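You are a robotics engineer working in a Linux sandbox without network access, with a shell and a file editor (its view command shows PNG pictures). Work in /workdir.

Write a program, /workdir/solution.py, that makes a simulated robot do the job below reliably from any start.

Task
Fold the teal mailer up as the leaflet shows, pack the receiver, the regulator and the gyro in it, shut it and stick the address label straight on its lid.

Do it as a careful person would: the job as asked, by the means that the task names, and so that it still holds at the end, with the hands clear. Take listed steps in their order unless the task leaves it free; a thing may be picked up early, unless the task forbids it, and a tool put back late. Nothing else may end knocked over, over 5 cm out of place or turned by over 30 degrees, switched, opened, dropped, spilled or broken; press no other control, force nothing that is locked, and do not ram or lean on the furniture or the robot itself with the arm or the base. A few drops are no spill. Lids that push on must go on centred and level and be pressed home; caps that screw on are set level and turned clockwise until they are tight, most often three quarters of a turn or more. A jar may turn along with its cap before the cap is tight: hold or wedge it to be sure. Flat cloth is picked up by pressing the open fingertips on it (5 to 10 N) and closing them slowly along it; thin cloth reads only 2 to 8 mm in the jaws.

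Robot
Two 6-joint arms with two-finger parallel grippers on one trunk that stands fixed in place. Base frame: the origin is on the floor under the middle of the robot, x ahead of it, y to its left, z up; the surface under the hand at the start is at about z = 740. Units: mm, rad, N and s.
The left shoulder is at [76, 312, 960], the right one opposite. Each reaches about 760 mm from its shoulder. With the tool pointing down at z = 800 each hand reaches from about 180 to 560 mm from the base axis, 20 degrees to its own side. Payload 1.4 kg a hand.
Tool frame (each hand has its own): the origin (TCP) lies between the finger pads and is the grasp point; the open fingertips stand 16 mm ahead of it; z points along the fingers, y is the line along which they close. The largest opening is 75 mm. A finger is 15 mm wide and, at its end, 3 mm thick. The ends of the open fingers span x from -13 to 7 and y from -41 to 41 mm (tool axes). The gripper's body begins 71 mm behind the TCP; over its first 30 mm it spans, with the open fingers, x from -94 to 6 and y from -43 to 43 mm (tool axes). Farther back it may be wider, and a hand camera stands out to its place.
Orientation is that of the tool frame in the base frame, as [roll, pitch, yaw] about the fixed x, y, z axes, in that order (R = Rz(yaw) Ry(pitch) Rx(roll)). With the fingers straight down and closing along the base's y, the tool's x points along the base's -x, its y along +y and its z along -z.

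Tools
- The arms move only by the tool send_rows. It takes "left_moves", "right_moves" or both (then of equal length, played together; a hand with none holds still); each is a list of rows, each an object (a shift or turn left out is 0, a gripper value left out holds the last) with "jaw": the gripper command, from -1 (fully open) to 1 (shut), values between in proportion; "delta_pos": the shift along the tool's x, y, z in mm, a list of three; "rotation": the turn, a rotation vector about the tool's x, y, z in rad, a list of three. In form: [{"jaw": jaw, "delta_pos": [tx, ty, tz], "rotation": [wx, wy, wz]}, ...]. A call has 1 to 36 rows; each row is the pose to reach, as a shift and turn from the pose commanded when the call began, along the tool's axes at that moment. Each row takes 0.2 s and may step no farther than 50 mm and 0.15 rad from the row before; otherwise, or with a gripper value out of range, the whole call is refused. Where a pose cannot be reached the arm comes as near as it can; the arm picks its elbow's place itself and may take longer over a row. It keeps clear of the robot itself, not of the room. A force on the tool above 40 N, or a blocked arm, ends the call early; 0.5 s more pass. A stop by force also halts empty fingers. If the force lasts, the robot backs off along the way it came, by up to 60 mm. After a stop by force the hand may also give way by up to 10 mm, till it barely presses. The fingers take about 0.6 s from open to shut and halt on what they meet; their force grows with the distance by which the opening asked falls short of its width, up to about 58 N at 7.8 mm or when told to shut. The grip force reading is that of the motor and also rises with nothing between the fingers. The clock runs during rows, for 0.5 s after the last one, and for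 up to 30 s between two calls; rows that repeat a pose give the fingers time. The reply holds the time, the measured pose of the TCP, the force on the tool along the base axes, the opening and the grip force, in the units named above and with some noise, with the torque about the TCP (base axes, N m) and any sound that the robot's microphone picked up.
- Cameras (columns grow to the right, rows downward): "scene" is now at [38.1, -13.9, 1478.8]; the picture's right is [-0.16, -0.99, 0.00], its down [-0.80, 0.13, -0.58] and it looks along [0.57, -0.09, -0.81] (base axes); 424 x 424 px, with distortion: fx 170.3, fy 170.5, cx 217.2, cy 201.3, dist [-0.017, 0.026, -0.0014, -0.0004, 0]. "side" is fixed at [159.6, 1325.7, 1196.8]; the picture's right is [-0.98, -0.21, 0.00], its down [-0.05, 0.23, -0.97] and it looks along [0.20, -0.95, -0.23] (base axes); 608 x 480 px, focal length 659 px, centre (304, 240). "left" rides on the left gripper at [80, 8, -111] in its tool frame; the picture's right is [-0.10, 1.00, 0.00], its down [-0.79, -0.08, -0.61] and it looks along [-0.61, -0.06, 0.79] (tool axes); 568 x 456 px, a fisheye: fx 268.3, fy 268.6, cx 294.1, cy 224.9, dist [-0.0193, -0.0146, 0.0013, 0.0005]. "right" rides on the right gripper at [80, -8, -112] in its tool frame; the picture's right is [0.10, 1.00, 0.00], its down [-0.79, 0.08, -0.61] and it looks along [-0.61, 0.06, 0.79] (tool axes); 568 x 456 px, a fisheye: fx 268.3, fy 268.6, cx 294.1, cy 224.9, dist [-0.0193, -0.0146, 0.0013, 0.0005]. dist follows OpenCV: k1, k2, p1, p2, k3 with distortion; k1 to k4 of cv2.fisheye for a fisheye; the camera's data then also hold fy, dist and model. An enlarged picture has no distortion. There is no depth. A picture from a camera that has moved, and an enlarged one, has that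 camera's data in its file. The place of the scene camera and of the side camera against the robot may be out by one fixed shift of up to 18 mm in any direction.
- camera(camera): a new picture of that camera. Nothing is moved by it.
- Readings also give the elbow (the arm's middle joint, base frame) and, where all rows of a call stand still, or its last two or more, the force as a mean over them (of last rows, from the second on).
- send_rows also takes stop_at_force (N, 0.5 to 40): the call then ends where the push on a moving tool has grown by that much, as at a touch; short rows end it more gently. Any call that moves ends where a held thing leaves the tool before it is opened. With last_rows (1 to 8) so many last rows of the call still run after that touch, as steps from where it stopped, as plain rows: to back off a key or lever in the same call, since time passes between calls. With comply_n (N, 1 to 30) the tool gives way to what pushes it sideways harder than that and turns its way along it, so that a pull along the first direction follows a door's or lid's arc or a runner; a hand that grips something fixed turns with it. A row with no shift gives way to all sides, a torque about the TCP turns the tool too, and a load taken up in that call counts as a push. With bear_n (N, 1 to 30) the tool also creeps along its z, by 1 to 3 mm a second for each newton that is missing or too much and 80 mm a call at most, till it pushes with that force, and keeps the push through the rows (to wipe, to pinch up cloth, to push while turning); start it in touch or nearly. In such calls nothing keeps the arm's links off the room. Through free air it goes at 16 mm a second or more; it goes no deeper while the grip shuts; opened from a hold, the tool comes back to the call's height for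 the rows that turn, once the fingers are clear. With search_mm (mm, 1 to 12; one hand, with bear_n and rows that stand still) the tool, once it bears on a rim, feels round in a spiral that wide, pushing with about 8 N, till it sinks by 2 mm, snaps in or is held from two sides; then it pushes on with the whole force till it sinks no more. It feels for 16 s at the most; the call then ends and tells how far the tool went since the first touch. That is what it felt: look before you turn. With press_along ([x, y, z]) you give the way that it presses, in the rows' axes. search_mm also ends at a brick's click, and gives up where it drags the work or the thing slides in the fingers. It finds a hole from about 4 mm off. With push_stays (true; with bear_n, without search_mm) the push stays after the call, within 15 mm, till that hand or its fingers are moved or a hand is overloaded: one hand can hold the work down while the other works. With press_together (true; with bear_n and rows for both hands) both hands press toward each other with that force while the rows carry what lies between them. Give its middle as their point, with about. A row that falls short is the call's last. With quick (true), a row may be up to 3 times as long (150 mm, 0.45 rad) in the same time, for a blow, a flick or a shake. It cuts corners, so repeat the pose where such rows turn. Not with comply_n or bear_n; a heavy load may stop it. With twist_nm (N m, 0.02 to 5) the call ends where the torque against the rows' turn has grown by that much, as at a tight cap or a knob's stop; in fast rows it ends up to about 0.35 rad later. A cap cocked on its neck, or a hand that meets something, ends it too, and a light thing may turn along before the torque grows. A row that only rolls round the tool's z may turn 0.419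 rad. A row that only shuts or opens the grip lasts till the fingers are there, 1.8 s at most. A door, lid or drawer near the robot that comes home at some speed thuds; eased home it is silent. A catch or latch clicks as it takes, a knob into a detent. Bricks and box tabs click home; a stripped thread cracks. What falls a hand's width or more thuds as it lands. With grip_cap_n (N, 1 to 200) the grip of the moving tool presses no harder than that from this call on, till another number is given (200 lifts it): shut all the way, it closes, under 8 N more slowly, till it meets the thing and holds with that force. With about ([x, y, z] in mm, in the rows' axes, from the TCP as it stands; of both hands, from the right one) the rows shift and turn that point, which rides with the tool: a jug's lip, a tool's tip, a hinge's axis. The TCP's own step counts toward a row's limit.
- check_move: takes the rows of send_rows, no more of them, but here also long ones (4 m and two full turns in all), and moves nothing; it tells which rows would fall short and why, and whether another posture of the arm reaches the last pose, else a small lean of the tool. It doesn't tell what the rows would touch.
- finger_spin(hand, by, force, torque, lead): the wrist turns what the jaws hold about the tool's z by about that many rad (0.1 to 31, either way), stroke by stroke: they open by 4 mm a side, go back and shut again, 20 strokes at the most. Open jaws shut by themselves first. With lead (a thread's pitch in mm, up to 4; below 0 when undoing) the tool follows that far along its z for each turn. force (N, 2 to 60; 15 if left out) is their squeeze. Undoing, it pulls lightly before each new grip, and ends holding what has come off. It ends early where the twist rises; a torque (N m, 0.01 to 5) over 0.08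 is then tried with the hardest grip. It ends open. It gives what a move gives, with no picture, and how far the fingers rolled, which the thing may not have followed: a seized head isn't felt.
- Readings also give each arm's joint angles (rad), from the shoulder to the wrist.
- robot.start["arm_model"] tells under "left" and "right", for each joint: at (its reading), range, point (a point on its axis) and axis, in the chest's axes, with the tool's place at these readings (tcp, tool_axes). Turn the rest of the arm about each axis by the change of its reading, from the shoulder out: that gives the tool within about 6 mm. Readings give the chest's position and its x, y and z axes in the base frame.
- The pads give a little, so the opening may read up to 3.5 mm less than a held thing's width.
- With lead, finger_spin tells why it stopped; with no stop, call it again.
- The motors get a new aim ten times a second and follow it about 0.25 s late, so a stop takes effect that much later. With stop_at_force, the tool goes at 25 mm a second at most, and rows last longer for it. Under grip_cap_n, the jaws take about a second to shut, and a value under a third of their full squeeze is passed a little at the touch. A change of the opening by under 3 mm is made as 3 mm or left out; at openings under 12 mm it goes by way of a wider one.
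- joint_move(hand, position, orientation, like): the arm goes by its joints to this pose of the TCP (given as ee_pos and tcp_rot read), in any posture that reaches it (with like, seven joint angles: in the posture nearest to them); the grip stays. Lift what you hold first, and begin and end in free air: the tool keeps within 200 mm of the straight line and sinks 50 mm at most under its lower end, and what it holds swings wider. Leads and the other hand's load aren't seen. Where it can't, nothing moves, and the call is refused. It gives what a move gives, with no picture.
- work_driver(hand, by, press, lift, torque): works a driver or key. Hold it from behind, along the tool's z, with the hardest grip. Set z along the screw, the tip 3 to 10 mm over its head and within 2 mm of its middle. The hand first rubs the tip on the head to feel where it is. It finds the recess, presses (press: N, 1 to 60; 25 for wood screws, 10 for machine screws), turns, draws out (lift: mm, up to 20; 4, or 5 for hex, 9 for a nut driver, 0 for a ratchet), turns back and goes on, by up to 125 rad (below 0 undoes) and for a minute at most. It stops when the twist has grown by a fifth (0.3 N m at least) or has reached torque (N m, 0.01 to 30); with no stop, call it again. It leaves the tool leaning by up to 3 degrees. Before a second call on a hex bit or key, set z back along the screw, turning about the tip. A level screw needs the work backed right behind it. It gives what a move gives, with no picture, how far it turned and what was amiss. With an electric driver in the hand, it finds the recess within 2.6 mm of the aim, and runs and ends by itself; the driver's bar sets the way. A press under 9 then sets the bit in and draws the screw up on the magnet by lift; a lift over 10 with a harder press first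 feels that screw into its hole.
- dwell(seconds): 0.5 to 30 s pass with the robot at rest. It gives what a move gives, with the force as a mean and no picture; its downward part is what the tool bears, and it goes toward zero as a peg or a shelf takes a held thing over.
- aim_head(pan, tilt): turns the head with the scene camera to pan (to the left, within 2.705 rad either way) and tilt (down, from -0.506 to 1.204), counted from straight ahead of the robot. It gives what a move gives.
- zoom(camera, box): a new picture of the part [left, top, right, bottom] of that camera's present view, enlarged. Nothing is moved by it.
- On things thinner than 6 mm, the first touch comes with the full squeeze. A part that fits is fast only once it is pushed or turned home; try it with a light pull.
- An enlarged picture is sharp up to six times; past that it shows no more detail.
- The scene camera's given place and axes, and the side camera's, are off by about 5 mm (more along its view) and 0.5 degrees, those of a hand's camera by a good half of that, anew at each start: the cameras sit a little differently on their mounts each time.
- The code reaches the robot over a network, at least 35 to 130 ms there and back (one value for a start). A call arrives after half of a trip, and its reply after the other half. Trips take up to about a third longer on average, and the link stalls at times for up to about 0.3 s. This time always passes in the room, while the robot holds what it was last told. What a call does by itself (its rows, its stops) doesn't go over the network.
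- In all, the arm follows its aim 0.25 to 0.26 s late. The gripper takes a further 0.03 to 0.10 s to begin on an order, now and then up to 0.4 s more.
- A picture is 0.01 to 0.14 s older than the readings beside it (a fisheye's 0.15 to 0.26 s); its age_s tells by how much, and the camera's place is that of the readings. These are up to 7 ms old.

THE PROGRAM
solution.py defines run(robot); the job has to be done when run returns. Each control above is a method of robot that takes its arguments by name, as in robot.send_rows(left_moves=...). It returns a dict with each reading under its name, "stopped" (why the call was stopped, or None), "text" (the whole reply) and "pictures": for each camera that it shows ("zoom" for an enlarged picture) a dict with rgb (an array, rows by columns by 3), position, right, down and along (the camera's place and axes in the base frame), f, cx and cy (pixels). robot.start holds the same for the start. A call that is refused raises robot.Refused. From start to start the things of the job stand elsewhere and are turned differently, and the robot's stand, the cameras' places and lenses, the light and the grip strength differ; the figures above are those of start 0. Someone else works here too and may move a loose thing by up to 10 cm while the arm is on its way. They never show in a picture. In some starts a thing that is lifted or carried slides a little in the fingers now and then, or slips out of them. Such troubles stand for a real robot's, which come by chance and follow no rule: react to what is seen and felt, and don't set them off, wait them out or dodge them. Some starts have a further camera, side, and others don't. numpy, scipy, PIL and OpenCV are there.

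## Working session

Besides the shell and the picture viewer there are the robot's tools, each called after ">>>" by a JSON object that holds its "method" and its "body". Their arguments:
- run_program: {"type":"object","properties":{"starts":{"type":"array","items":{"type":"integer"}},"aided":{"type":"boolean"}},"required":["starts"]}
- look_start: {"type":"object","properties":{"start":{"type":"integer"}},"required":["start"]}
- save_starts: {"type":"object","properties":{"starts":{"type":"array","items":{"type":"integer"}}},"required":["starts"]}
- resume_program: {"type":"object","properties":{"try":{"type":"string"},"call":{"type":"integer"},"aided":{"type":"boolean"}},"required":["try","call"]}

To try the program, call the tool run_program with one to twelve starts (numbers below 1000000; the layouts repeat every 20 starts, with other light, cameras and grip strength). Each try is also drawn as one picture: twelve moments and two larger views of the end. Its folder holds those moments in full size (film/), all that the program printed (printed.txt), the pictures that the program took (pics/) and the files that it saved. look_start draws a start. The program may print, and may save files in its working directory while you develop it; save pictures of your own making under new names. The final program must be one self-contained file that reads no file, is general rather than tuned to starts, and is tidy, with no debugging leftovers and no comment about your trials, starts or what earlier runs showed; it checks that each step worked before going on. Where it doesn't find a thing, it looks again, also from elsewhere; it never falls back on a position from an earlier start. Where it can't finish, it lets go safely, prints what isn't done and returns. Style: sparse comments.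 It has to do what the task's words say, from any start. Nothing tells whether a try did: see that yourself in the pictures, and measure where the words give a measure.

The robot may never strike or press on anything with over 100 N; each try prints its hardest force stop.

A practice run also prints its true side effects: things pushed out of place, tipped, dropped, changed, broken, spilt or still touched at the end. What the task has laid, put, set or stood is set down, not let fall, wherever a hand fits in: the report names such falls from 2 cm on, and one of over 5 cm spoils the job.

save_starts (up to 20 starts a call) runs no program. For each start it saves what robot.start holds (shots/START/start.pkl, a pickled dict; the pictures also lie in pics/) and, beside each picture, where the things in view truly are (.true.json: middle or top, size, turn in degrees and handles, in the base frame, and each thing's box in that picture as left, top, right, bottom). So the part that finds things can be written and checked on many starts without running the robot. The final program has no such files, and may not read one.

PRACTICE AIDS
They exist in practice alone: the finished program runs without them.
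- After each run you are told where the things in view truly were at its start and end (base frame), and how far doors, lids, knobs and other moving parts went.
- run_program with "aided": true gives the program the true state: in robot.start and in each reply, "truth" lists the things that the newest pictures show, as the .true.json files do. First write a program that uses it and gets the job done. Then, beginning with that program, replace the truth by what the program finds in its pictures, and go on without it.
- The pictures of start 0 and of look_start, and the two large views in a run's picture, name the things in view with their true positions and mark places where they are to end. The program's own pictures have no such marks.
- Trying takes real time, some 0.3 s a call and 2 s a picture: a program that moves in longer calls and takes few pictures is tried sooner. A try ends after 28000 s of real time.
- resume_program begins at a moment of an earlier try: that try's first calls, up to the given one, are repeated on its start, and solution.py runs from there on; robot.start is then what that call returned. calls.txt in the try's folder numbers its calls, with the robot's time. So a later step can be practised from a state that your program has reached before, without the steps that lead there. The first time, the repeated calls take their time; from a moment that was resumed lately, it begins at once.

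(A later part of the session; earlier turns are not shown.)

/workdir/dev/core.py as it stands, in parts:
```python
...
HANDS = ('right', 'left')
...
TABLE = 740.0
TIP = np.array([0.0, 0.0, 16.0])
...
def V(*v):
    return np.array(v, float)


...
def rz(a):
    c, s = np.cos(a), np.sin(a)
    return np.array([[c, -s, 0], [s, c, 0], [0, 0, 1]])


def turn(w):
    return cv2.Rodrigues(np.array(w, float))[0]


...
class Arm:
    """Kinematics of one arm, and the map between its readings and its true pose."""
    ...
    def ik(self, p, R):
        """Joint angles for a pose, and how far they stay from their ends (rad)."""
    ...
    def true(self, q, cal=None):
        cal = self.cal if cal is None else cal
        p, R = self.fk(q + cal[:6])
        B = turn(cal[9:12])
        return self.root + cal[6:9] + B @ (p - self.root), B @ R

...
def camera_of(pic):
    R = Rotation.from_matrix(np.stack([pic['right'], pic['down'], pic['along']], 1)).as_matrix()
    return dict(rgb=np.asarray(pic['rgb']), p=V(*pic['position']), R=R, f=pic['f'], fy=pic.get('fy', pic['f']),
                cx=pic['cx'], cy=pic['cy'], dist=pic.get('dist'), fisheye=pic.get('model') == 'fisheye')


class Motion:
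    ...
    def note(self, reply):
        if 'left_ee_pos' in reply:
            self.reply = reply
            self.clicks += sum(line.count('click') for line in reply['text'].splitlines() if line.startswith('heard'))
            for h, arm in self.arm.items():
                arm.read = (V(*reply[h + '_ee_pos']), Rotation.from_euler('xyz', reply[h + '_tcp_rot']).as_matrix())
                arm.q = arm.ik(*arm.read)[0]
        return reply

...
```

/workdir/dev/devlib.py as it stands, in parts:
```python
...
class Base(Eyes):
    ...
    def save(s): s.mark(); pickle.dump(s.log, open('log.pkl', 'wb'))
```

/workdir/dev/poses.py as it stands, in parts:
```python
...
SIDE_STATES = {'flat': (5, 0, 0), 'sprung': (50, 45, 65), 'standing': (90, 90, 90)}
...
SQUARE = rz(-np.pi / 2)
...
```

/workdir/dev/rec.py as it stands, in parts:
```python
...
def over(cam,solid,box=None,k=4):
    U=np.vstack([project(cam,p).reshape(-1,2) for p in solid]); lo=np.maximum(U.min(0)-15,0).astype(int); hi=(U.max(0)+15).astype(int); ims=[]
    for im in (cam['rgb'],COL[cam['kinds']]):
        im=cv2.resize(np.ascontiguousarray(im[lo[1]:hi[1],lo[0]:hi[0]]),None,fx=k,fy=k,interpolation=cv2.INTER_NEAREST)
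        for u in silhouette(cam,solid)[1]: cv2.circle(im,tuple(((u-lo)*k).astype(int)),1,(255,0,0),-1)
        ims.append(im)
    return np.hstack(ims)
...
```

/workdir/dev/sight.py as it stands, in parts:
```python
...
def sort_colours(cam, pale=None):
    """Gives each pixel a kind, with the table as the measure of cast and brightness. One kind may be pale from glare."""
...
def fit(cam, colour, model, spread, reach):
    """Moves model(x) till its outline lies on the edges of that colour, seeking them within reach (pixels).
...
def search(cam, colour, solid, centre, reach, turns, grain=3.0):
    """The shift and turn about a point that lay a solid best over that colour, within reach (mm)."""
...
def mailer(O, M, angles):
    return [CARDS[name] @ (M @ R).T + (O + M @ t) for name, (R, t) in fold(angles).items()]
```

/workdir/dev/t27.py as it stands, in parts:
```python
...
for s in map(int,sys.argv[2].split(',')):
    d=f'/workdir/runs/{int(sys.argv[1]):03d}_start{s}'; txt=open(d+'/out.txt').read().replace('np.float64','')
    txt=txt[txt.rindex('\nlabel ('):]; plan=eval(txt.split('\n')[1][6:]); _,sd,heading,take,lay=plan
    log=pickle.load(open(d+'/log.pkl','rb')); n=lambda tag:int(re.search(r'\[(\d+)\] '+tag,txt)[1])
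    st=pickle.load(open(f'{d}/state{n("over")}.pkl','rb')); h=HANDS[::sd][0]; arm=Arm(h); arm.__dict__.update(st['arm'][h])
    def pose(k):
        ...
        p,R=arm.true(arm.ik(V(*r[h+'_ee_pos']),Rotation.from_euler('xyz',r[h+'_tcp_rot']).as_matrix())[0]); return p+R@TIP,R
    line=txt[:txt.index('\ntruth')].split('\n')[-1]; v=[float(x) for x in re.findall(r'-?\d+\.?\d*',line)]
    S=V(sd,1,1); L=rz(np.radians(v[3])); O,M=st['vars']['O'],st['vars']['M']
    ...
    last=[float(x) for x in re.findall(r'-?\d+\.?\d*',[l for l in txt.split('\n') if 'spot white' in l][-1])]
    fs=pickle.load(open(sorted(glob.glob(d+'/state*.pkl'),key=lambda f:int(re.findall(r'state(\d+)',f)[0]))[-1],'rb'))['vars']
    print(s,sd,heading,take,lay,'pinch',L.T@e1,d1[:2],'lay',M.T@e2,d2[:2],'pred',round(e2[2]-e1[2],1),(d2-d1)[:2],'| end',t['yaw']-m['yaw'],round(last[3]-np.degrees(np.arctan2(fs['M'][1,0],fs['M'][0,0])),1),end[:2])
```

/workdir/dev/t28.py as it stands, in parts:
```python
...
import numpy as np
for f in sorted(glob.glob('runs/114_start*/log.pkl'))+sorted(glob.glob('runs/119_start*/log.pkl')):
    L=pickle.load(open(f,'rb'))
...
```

```bash
cd /workdir && grep -n "def camera_of" -A14 dev/core.py; cat runs/122_start159/pics/174_zoom.json; ls runs/122_start159; cat dev/devlib.py | head -70; cat dev/poses.py
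```

```text
184:def camera_of(pic):
185-    R = Rotation.from_matrix(np.stack([pic['right'], pic['down'], pic['along']], 1)).as_matrix()
186-    return dict(rgb=np.asarray(pic['rgb']), p=V(*pic['position']), R=R, f=pic['f'], fy=pic.get('fy', pic['f']),
187-                cx=pic['cx'], cy=pic['cy'], dist=pic.get('dist'), fisheye=pic.get('model') == 'fisheye')
188-
189-
190-class Motion:
191-    """Moves both hands along paths of true poses."""
192-
193-    def __init__(self, robot):
194-        self.robot, self.clicks, self.unsure = robot, 0, set()
195-        self.arm = {h: Arm(h) for h in HANDS}
196-        self.note(robot.start)
197-        for h in HANDS:
198-            self.resync(h)
{"position": [28.6, -0.0, 1468.4], "right": [0.0001, -1.0, 0.0], "down": [-0.882, -0.0001, -0.4713], "along": [0.4713, 0.0, -0.882], "f": 598.3, "cx": 208.1, "cy": 249.6, "age_s": 0.034}calls.txt
film
film.png
pics
printed.txt
solution.py
import pickle, base64
np.set_printoptions(precision=1, suppress=True, linewidth=200)
SHORT = {'front wall':'F','back wall':'B','lid':'L','right outer wall':'Ro','right wall top':'Rt','right inner wall':'Ri','left outer wall':'Lo','left wall top':'Lt','left inner wall':'Li','right front ear':'Rfe','left front ear':'Lfe','right back ear':'Rbe','left back ear':'Lbe','right lid wing':'Rw','left lid wing':'Lw','tuck flap':'T'}
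class Base(Eyes):
    def __init__(s, robot):
        s.log = []; s.T = {}; s.n = 0
        (Motion if STATE else Eyes).__init__(s, robot)
        if STATE:
            st = pickle.loads(base64.b64decode(STATE))
            for h in HANDS: s.arm[h].__dict__.update(st['arm'][h])
            s.__dict__.update(st['vars'])
    def mark(s):
        pickle.dump(dict(arm={h: s.arm[h].__dict__ for h in HANDS}, vars={k: v for k, v in s.__dict__.items() if k not in ('log', 'robot', 'arm', 'reply')}), open(f'state{s.n}.pkl', 'wb')); print('MARK', s.n)
    def note(s, r):
        for t in r.get('truth', []): s.T[t['name'].replace('teal mailer ', '')] = t
        return super().note(r)
    def call(s, name, **k):
        r = super().call(name, **k); s.n += 1; s.log.append((name, k, r))
        e = ' | '.join(l for l in r['text'].split('\n') if not l.startswith(('left_', 'right_', 'clock', 'chest', 'head', 'left joints allow', 'right joints allow', 'stops so far')))
        if e and name not in ('zoom', 'camera'): print(f'[{s.n}]  !', e[:250])
        return r
    def frame(s):
        m = s.T['teal mailer']; s.O = V(m['centre'][0], m['centre'][1], 740); s.M = rz(np.radians(m['yaw']))
    def st(s, sd, tag='', both=False, only=False):
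        tr = {t['name'].replace('teal mailer ', ''): t for t in s.reply.get('truth', [])}
        m = tr.get('teal mailer'); S = V(sd,1,1); I = lambda v: ','.join(f'{x:.0f}' for x in np.round(v)+0.)
        mm = '' if m is None else f"box {I(s.M.T@(V(*m['centre'])-s.O))} {m['yaw']-np.degrees(np.arctan2(s.M[1,0], s.M[0,0])):.0f}" + (f" t{m['tilt']}" if m['tilt'] else '')
        o = ''
        for h in HANDS[::sd][:1+both-only]:
            o += f" {h[0]} {I(S*(s.M.T@(s.pose(h)[0]-s.O)))} d {I(S*(s.M.T@(s.aim(h)[0]-s.pose(h)[0])))} F {I(S*(s.M.T@V(*s.reply[h+'_force'])))}" + (f" w{s.width(h):.0f}" if s.width(h) > 1 else '')
        print(f'[{s.n}]', tag, o, mm, ' '.join(f"{SHORT.get(n, n)}={t['now']:.0f}" for n, t in tr.items() if 'now' in t and abs(t['now']) > 1.5))
    def lk(s, cam, P, half): return s.scene_view(s.O+s.M@V(*P), half)
    def see(s, sd, tag): s.lk('scene', (0, 70, 30), 290); s.st(sd, tag)
    def lab(s, sd, tag):
        s.lk('scene', (0, 0, 70), 110); t = s.T['address label']; m = s.T['teal mailer']; s.st(sd, tag, True)
        print('   label', rz(-np.radians(m['yaw']))@(V(*t['centre'])-m['centre']), t['yaw']-m['yaw'], t['tilt'], t['foot_top_z'])
    def cam(s, c): return s.call('camera', camera=c)
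    def save(s): s.mark(); pickle.dump(s.log, open('log.pkl', 'wb'))
# ---------------------------------------------------------------- the job
# Steps are written for the right hand at work and the left one holding; s = -1 mirrors them.

SHUT, OPEN = 1.0, -1.0
UP = V(0, 0, 1)
FREE = (0, 0, 0)
BACK = 88
TAG = {1: '+', -1: '-'}
WALLS = {s: {name + tag: 90 for name in ('front ear', 'back ear', 'outer', 'top', 'inner')} for s, tag in TAG.items()}
SIDE_STATES = {'flat': (5, 0, 0), 'sprung': (50, 45, 65), 'standing': (90, 90, 90)}
# colour, size and place along the mailer
PARTS = {'receiver': ('green', (56, 34, 16), 0), 'regulator': ('blue', (52, 32, 18), -48), 'gyro': ('yellow', (42, 30, 16), 48)}
LABEL, LABEL_Z, ON_LID = block(85, 70, 0.2), TABLE + 75, V(0, -3, 65)
UPRIGHT = range(-140, -39, 5)
SAG = {1: 2 * UP, -1: 9 * UP}  # how much lower than it reads a hand hangs at the feeder
DRIFT, TWIST = V(3.5, -5, 0), np.radians(-1)  # allow for the label's give in the grip
PEEL = V((-1, 0, 7), (-3, -1, 14), (-6, -2, 24), (-10, -4, 38), (-10, -15, 60))


def finger_edges():
    back = np.arange(0, 72, 2.0)
    slope, thick = np.interp(back, (0, 48, 59, 69), (-6, -48, -60, -94)), np.interp(back, (0, 28, 76), (3, 7, 25))
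    return np.vstack([np.stack([x + 0 * back, y, -back], 1) for x in (slope, 6.5) for y in (thick, 0 * back)])


FINGER = finger_edges()


def jaw_for(width):
    return 1 - width / 37.5


def at(p=None, R=None, jaw=None, F=None):
    return p, R, jaw, F


def lean(x, y, heading):
    """Fingers down and leaning toward x and y, the camera on the side given in degrees."""
    return ori((x, y, -1), (cosd(heading), sind(heading), 0))


SQUARE = rz(-np.pi / 2)
PRY, PIN, HOLD, DRAG = lean(-0.09, 0.2, -90), lean(0.45, 0.35, -142), lean(0.35, 0, 188), lean(-0.6, 0.25, -15)
ASIDE = V(230, -40, 170), lean(-0.3, 0.2, -60)
BESIDE = V(195, -5, 100), lean(-1.6, 0.3, -105)
ASTRIDE, DAB = lean(-0.05, 0.58, -90), lean(0.6, -0.1, 180)
PINCH = V(-56, -58.3, 38), lean(0.75, 0.05, 180)
EAR_LEANS = {'back': [(-1.15, -0.17, -86), (-1.25, -0.2, -82), (-1.7, -0.2, -87), (-2, 0.4, -100), (-1.7, 1.1, -120),
                      (-1.25, 1.35, -146)],
             'front': [(-0.6, 0.3, 16), (-0.65, 0.4, 16), (-0.9, 0.45, 11), (-1, 0.35, 9), (-1, 0.25, 9), (-1, 0.1, 10)]}


def mirrored(point):
    p, R, jaw, F = point
    flip = V(-1, 1, 1)
    return (None if p is None else flip * p, None if R is None else flip[:, None] * R * V(1, -1, 1), jaw,
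            None if F is None else flip * F)


def corner(R, way):
    """From the middle of the shut fingertips to their corner that lies farthest this way."""
    return R @ (np.tanh(8 * (R.T @ V(*way))) * V(6.5, 3, 0))


def blend(x, keys, values):
    return V(*[np.interp(x, keys, column) for column in np.transpose(values)])


def behind(panel, point, angles, R, force=0.0):
    """The shut fingers just touching a panel's outer face, their tips at this point of it."""
    Q, t = fold(angles)[panel]
    P = np.vstack([FINGER, FINGER * V(1, -1, 1)]) @ R.T @ Q + V(*point, 0)
    outline = np.array(PANELS[panel][3], np.float32)
    depth = max(z for x, y, z in P if cv2.pointPolygonTest(outline, (x, y), True) > -1)
    return at(Q @ V(*point, -depth) + t, R, SHUT, force * Q[:, 2])


def on_label(heading, dip, twist, lift=0):
    """The hand that pinches the label's near corner, in the label's frame. At lift = 1 only the far corner is down."""
    A, B = rx(-np.radians(dip)), ry(-np.radians(twist))
    sheet = ry(-np.radians(twist + 8) * lift) @ (V(48.5, 0, 0) + rx(-np.radians(dip + 2) * lift) @ V(0, -41, 0))
    tip = V(-42.5, 35, 0) + sheet + B @ (V(21, 0, 0) + A @ V(0, -12, 0))
    return tip, B @ A @ rz(np.radians(heading)) @ ori((0, 1, 0), (-1, 0, 0))


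def to_label(heading, dip, twist):
    """The fingertips' way to that pinch: beside the label, astride it, and shut; and the hand's axes."""
    tip, R = on_label(heading, dip, twist)
    low = V(*tip[:2], 0)
    return low - 40 * unit(R[:, 2] * V(1, 1, 0)), low, tip, R
```

```bash
cd /workdir && ./mont runs/122_start159 4 400 pics/124_zoom.png pics/174_zoom.png pics/176_zoom.png pics/177_right.png pics/179_zoom.png pics/181_zoom.png pics/182_right.png pics/183_left.png
```

```text
(1600, 800) 8
```

View /workdir/pics/a.png

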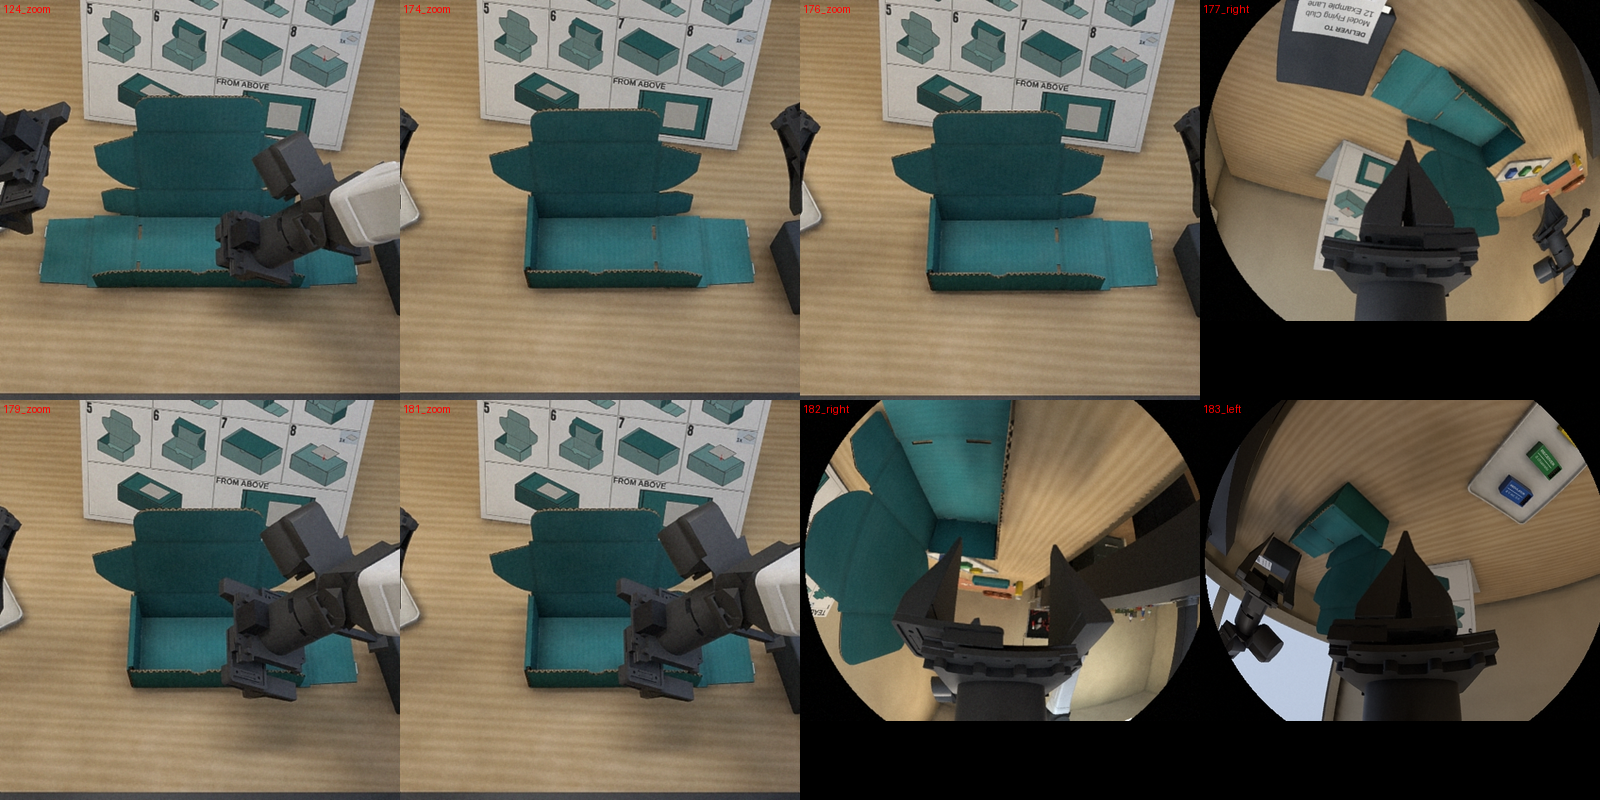

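```bash
cd /workdir && cat > dev/t29.py <<'E'
import sys,json
from PIL import Image
exec(''.join(open(f'/workdir/dev/{n}.py').read()+'\n' for n in ('core','box','sight','poses')))
np.set_printoptions(precision=1,suppress=True)
def load(f):
    d=json.load(open(f+'.json')); d['rgb']=np.array(Image.open(f+'.png').convert('RGB')); return sort_colours(camera_of(d))
base={'front':87,'back':82,'back ear+':-9,'back ear-':92,'front ear-':96}
for n in ('174_zoom','179_zoom','192_zoom','197_zoom'):
    cam=load('runs/122_start159/pics/'+n)
    for st,a in SIDE_STATES.items():
        ang={**base,**dict(zip(('outer-','top-','inner-'),a))}
        O,M=V(380,0,TABLE),SQUARE
        sh,sp,sc=search(cam,'teal',mailer(O,M,ang),O,130,range(-45,46,3),4); O,M=O+sh,rz(sp)@M
        x,_,agree,share=fit(cam,'teal',lambda x:mailer(O+V(*x[:2],0),rz(x[2])@M,ang),(10,10,.06),18)
        print(n,st,O[:2]+x[:2],np.degrees(sp+x[2]).round(1),agree,round(share,2))
E
python3 dev/t29.py
```

```text
174_zoom flat [391.6   3.1] 0.3 189 0.56
174_zoom sprung [391.6   2.9] 0.3 179 0.53
174_zoom standing [391.5   0. ] 0.5 226 0.79
179_zoom flat [391.7   3.2] 0.5 122 0.46
179_zoom sprung [391.7   3.2] 0.6 113 0.43
179_zoom standing [391.8  -0.1] 0.8 143 0.74
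192_zoom flat [391.6   3. ] 0.4 188 0.56
192_zoom sprung [391.7   2.8] 0.4 179 0.53
192_zoom standing [391.5   0.2] 0.5 225 0.78
197_zoom flat [391.8   3.1] 0.5 111 0.43
197_zoom sprung [391.9   3.1] 0.5 106 0.41
197_zoom standing [391.9  -0.1] 0.8 142 0.73
```

```bash
cd /workdir && sed -i 's/agree,round(share,2))/agree,round(share,2),round(sc,3))/' dev/t29.py && python3 dev/t29.py; for s in 140 142 143 148 149 150 151 155 158 216 217; do f=$(ls runs/122_start$s/pics/*zoom.png | tail -1); echo $f; done > /tmp/l.txt; python3 - <<'E'
from PIL import Image, ImageDraw
fs=open('/tmp/l.txt').read().split()
W=Image.new('RGB',(1600,1200))
for k,f in enumerate(fs):
    im=Image.open('/workdir/'+f).convert('RGB').resize((400,400)); ImageDraw.Draw(im).text((4,4),f.split('/')[1],fill='red'); W.paste(im,(k%4*400,k//4*400))
W.save('/workdir/pics/b.png')
E
ls runs/118_start136/pics | tail -40 | tr '\n' ' '; ls runs/118_start137/pics | tail -60 | tr '\n' ' '
```

```text
174_zoom flat [391.6   3.1] 0.3 189 0.56 0.585
174_zoom sprung [391.6   2.9] 0.3 179 0.53 0.676
174_zoom standing [391.5   0. ] 0.5 226 0.79 0.745
179_zoom flat [391.7   3.2] 0.5 122 0.46 0.439
179_zoom sprung [391.7   3.2] 0.6 113 0.43 0.519
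179_zoom standing [391.8  -0.1] 0.8 143 0.74 0.579
192_zoom flat [391.6   3. ] 0.4 188 0.56 0.591
192_zoom sprung [391.7   2.8] 0.4 179 0.53 0.681
192_zoom standing [391.5   0.2] 0.5 225 0.78 0.752
197_zoom flat [391.8   3.1] 0.5 111 0.43 0.444
197_zoom sprung [391.9   3.1] 0.5 106 0.41 0.525
197_zoom standing [391.9  -0.1] 0.8 142 0.73 0.584
040_right.json 040_right.png 041_left.json 041_left.png 043_zoom.json 043_zoom.png 046_zoom.json 046_zoom.png 049_zoom.json 049_zoom.png 071_zoom.json 071_zoom.png 089_zoom.json 089_zoom.png 098_zoom.json 098_zoom.png 114_zoom.json 114_zoom.png 117_zoom.json 117_zoom.png 123_zoom.json 123_zoom.png 178_zoom.json 178_zoom.png 181_zoom.json 181_zoom.png 186_zoom.json 186_zoom.png 255_zoom.json 255_zoom.png 257_zoom.json 257_zoom.png 262_zoom.json 262_zoom.png 307_zoom.json 307_zoom.png 309_zoom.json 309_zoom.png 314_zoom.json 314_zoom.png 122_zoom.json 122_zoom.png 125_zoom.json 125_zoom.png 131_zoom.json 131_zoom.png 186_zoom.json 186_zoom.png 188_zoom.json 188_zoom.png 194_zoom.json 194_zoom.png 238_zoom.json 238_zoom.png 239_zoom.json 239_zoom.png 240_zoom.json 240_zoom.png 241_right.json 241_right.png 243_zoom.json 243_zoom.png 245_zoom.json 245_zoom.png 246_zoom.json 246_zoom.png 247_right.json 247_right.png 252_zoom.json 252_zoom.png 253_zoom.json 253_zoom.png 254_zoom.json 254_zoom.png 255_right.json 255_right.png 300_zoom.json 300_zoom.png 301_zoom.json 301_zoom.png 302_zoom.json 302_zoom.png 303_right.json 303_right.png 305_zoom.json 305_zoom.png 306_zoom.json 306_zoom.png 307_zoom.json 307_zoom.png 308_right.json 308_right.png 313_zoom.json 313_zoom.png 314_zoom.json 314_zoom.png 315_zoom.json 315_zoom.png 316_right.json 316_right.png 
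```

View /workdir/pics/b.png

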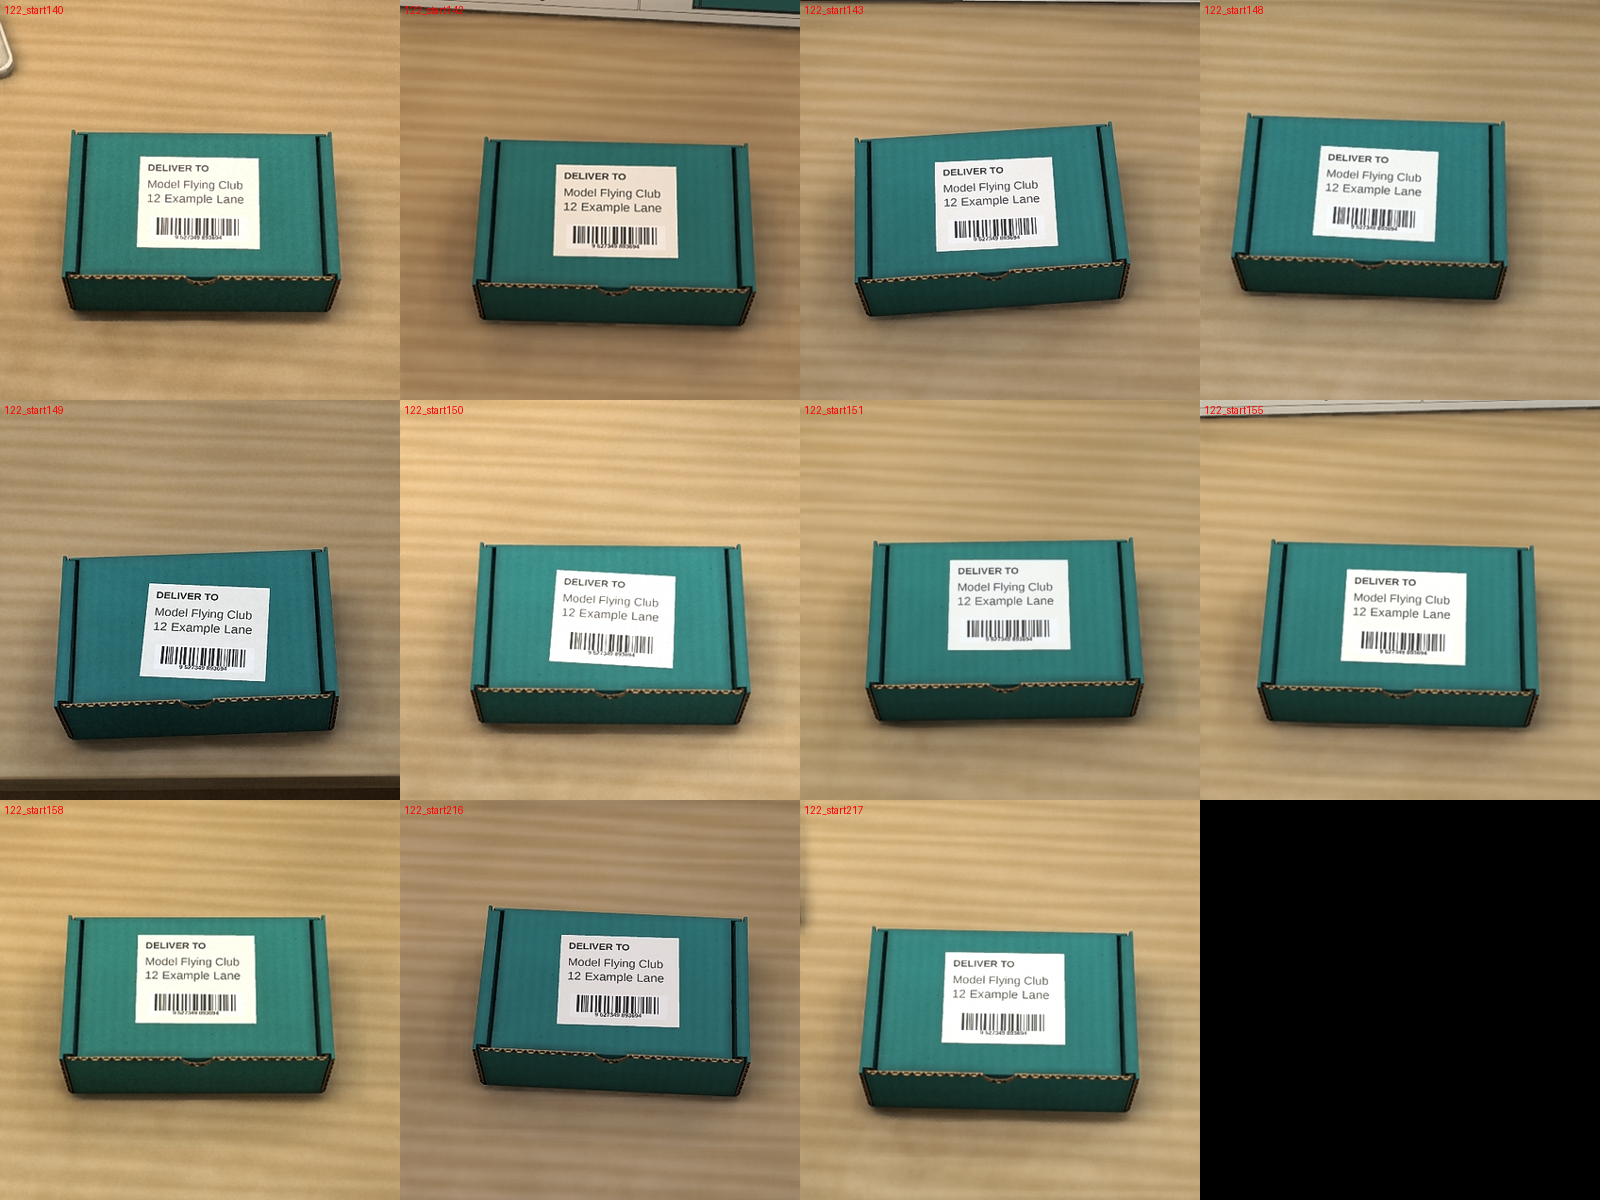

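```bash
cd /workdir && for d in $(grep -l "dabbed" runs/*/out.txt); do echo -n "$(dirname $d | cut -d/ -f2) "; done; echo; sed -n 745,792p dev/steps.py; d=$(grep -l dabbed runs/*/out.txt | tail -1); tail -32 $d | cut -c1-200
```

```text
083_start0 083_start15 083_start4 095_start4 099_start4 102_start4 103_start4 104_start10 104_start11 104_start18 104_start19 104_start2 104_start5 104_start8 112_start40 112_start41 112_start43 112_start44 112_start46 112_start47 112_start49 112_start52 112_start53 112_start54 112_start55 112_start56 114_start80 114_start84 114_start85 114_start87 114_start90 114_start92 114_start93 114_start94 114_start95 114_start96 114_start97 114_start99 117_start100 117_start101 117_start103 117_start104 117_start105 117_start106 117_start107 117_start110 117_start114 117_start116 117_start117 117_start119 
            self.pair(self.O, *ASIDE)
            self.angles['lid'] = self.lid_angle()
            self.st(1, 'looked')  #D
            need(self.angles['lid'] > 84, 'the lid does not stay shut')
        self.angles.update(lid=91, tuck=88, back=90)
        self.locate()

    def label_grasp(self, p, L):
        """The side, the heading and the two tilts with which a hand best takes the label and lays it on.
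        The arm keeps from reaching far past the feeder, where the table ends."""
        def toll(s, O, M, heading, tilt, places):
            arm, M, R = self.arm[self.hands(s)[0]], M * V(s, 1, 1), on_label(heading, *tilt)[1]
            ease = min(arm.ease(O + M @ tip, M @ R * V(1, s, 1)) for tip in places)
            *_, wrist, hub, motor = arm.fk(arm.solve(O + M @ (places[0] - R @ TIP), M @ R * V(1, s, 1))[0], True)
            beyond = p[1] - min(wrist[1] - 45, (hub - 75 * motor)[1] - 36)
            return max(19 - ease, 0) ** 2 / 20 + np.hypot(tilt[0] - 10, tilt[1] - 10) / 9 + max(beyond - 200, 0) ** 2 / 100, tilt

        def clear(tip, R):
            return (tip + np.vstack([FINGER, FINGER * V(1, -1, 1)]) @ R.T)[:, 2].min() > 1
        plans, over_lid = [], ON_LID + V((0, 0, 0), (-20, 0, 45), (27, -14, 18))
        for s, heading in set(product((1, -1), range(10, 91, 10))) - self.grasps:
            take = min(toll(s, p + SAG[s], L, heading, tilt, (start - 12 * UP, low, tip + PEEL[-1]))
                       for tilt in product(range(10, 51, 8), range(0, 31, 10))
                       for start, low, tip, _ in [to_label(heading, *tilt)])
            lay = min(toll(s, self.O, self.M, heading, tilt, on_label(heading, *tilt)[0] + over_lid)
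                      for tilt in product(range(5, 26, 5), range(15, 41, 5)) if clear(*on_label(heading, *tilt)))
            plans.append((take[0] + lay[0] + abs(heading - 35) / 30, s, heading, take[1], lay[1]))
        print('label', min(plans))  #D
        return min(plans)[1:]

    def take_label(self):
        """Peels the label off its feeder by the near corner. Gives the grasp, and how far askew it came out."""
        found = self.seek('white', LABEL, LABEL_Z, V(350, -380, 0), turns=UPRIGHT)
        need(found, 'the label is not in sight')
        s, heading, take, lay = self.label_grasp(*found)
        box, h, (start, low, tip, R) = (self.O, self.M), self.hands(s)[0], to_label(heading, *take)
        try:
            self.O, self.M = found[0] + SAG[s], found[1]
            self.grasps.add((s, heading))
            if s < 0:
                self.travel({'right': (V(330, -410, TABLE + 290), SQUARE @ lean(0, 0.7, -125), SHUT)})
            self.fly(s, at(start + 60 * UP, R, jaw_for(40)))
            self.settle(h)
            self.go(s, at(start + 55 * UP))
            self.wait(0.5)
            cam = self.hand_view(h)
            look = lambda reach: self.spot(cam, 'white', LABEL, self.O, reach, UPRIGHT, 3)
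            self.O, self.M = look(20) or look(120) or (self.O, self.M)
[325] arrive  l 64,-26,-14 d -2,0,14 F 0,0,0 w40 box -332,136,-84 -13 Rfe=90 Rt=92 Ro=90 Ri=87 Rw=98 Rbe=90 F=89 T=88 L=91
[326] arrive  l 64,-26,-14 d -2,0,14 F -1,0,1 w40 box -332,136,-84 -13 Rfe=90 Rt=92 Ro=90 Ri=87 Rw=98 Rbe=90 F=89 T=88 L=91
[327] arrive  l 65,-26,-16 d -3,0,16 F 0,0,1 w40 box -332,136,-84 -13 Rfe=90 Rt=92 Ro=90 Ri=87 Rw=98 Rbe=90 F=89 T=88 L=91
[329] arrive  l 59,-25,-16 d -4,0,16 F 3,-1,0 w40 box -332,136,-84 -13 Rfe=90 Rt=92 Ro=90 Ri=87 Rw=98 Rbe=90 F=89 T=88 L=91
[330] arrive  l 57,-23,-14 d -2,-1,14 F 2,0,0 w40 box -332,136,-84 -13 Rfe=90 Rt=92 Ro=90 Ri=87 Rw=98 Rbe=90 F=89 T=88 L=91
[331] arrive  l 57,-24,-15 d -2,0,15 F 0,0,1 w40 box -332,136,-84 -13 Rfe=90 Rt=92 Ro=90 Ri=87 Rw=98 Rbe=90 F=89 T=88 L=91
[333] arrive  l 27,-18,-17 d -4,0,17 F 2,-1,0 w40 box -332,136,-84 -13 Rfe=90 Ro=90 Rt=92 Ri=87 Rw=98 Rbe=90 F=89 T=88 L=91
[334] arrive  l 27,-18,-18 d -4,0,18 F 3,-1,1 w40 box -332,136,-84 -13 Rfe=90 Ro=90 Rt=92 Ri=87 Rw=98 Rbe=90 F=89 T=88 L=91
[335] arrive  l 27,-18,-18 d -4,0,18 F 2,0,1 w40 box -332,136,-84 -13 Rfe=90 Ro=90 Rt=92 Ri=87 Rw=98 Rbe=90 F=89 T=88 L=91
[337]  ! stopped in row 5 (left hand): the held thing left the tool; the commanded pose is now the measured one
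[337] astride  l 25,-24,-7 d 0,0,0 F 1,0,-1 w13 box -332,136,-84 -13 Rfe=90 Rt=92 Ro=90 Ri=87 Rw=98 Rbe=90 F=89 T=88 L=91
[339] label  l 23,-22,9 d 1,4,1 F -1,-2,-1 r -78,8,210 d 0,0,0 F 0,0,0 box -332,136,-84 -13 Rfe=90 Rt=92 Ro=90 Ri=87 Rw=98 Rbe=90 F=89 T=88 L=91
   label [360.1 -58.7  84. ] 11.0 0 [815.0, 835.0]
[341] peeled  l 14,-33,68 d -1,0,5 F 0,0,-1 r -78,8,210 d 0,0,0 F 1,0,1 box -332,136,-84 -13 Rt=92 Rfe=90 Ro=90 Ri=87 Rw=98 Rbe=90 F=89 T=88 L=91
   label [362.3 -68.7 118. ] 11.0 42 [826.0, 893.0]
  spot white [ 294.3 -340.9  814.8] -48.2 -0.07 7 0.12
  spot white [ 294.3 -340.9  814.8] -48.2 -0.07 7 0.12
  locate near [0.7 0. ] -0.5 {} 187 0.99
[349] over  l 19,-23,115 d 0,1,2 F 0,0,1 r -149,31,149 d -1,0,1 F 0,-1,-1 box 4,0,1 0 L=91 Lt=93 Lw=97 T=88 F=89 Li=86 Lfe=90 Lo=90 Lbe=90 B=91
   label [ 4.   2.1 93. ] -1.0 33 [807.0, 862.0]
MARK 349
[351] laid  l 28,-23,72 d 0,0,2 F 0,0,1 r -149,31,149 d -1,-1,1 F -1,-1,-1 box 4,1,1 -1 L=90 Lt=93 Lw=97 T=89 Lfe=90 F=89 Li=86 Lo=90 Lbe=90 B=91
   label [-0.1  2.  71. ] 2.0 1 [804.0, 819.0]
[355] out  l 57,-36,87 d 1,-2,1 F -1,1,-1 w12 r -6,8,64 d 1,2,1 F 0,0,10 box 4,2,1 -1 L=91 Lt=93 Lfe=90 B=91 Lw=97 Li=87 Lo=90 Rw=98 Rt=92 T=88
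   label [-1.1  2.  64. ] 2.0 2 [802.0, 807.0]
[363] dabbed  l 231,-38,173 d -1,-2,-3 F -1,0,0 r -150,-1,150 d 0,1,0 F 1,3,-1 box 4,1,1 -1 Rt=92 Ro=90 Rw=98 Ri=87 Rfe=90 Rbe=90 L=91 Lt=93 T=88 F=89
   label [-1.1  3.  63. ] 2.0 2 [802.0, 807.0]
  locate near [ 1.3 -0.4] -0.2 {} 247 1.0
  spot white [374.9  22.9 807. ] -89.8 0.93 110 1.0
clock 779.3
MARK 366
MARK 366
```

```bash
cd /workdir && cat > dev/t30.py <<'E'
import sys,glob,pickle,re,os
exec(''.join(open(f'/workdir/dev/{n}.py').read()+'\n' for n in ('core','box','sight','poses')))
out=[]
for f in sorted(glob.glob('/workdir/runs/11[2-7]_start*/out.txt')):
    txt=open(f).read().replace('np.float64',''); d=os.path.dirname(f)
    if 'dabbed' not in txt: continue
    txt=txt[txt.rindex('\nlabel ('):]; plan=eval(txt.split('\n')[1][6:]); _,sd,heading,take,lay=plan
    log=pickle.load(open(d+'/log.pkl','rb')); n=lambda tag:int(re.search(r'\[(\d+)\] '+tag,txt)[1])
    st=pickle.load(open(f'{d}/state{n("over")}.pkl','rb')); h=HANDS[::sd][0]; arm=Arm(h); arm.__dict__.update(st['arm'][h])
    def pose(k):
        r=[l[2] for l in log[:k] if 'left_ee_pos' in l[2]][-1]
        p,R=arm.true(arm.ik(V(*r[h+'_ee_pos']),Rotation.from_euler('xyz',r[h+'_tcp_rot']).as_matrix())[0]); return p+R@TIP,R
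    T={t['name']:t for l in log for t in l[2].get('truth',[])}; m,t=T['teal mailer'],T['address label']
    end=rz(-np.radians(m['yaw']))@(V(*t['centre'])-m['centre'])
    last=[float(x) for x in re.findall(r'-?\d+\.?\d*',[l for l in txt.split('\n') if 'spot white' in l][-1])]
    fs=pickle.load(open(sorted(glob.glob(d+'/state*.pkl'),key=lambda f:int(re.findall(r'state(\d+)',f)[0]))[-1],'rb'))['vars']
    head=st['vars']['head']
    def cam(k):
        c=camera_of(log[k-1][2]['pictures']['zoom']); return {**c,'p':c['p']+head[:3],'R':turn(head[3:])@c['R']}
    sk=re.search(r'skew (\S+)',txt)
    out.append(dict(name=os.path.basename(d),sd=sd,heading=heading,take=take,lay=lay,O=st['vars']['O'],M=st['vars']['M'],over=cam(n('over')),laid=cam(n('laid')),
        p_over=pose(n('over')),p_laid=pose(n('laid')),end=end,yaw=t['yaw']-m['yaw'],seen=last[3]-np.degrees(np.arctan2(fs['M'][1,0],fs['M'][0,0])),skew=sk and float(sk[1])))
pickle.dump(out,open('/tmp/over.pkl','wb')); print(len(out))
from PIL import Image, ImageDraw
W=Image.new('RGB',(1600,1280))
for k,o in enumerate(out[-20:]):
    im=Image.fromarray(o['over']['rgb']).resize((320,320)); ImageDraw.Draw(im).text((4,4),f"{o['name']} {o['sd']} {o['heading']} {o['lay']} {o['seen']:.1f}",fill='red'); W.paste(im,(k%5*320,k//5*320))
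W.save('/workdir/pics/b.png')
E
time python3 dev/t30.py
```

```text
36
real	0m4.086s
user	0m3.236s
sys	0m0.985s
```

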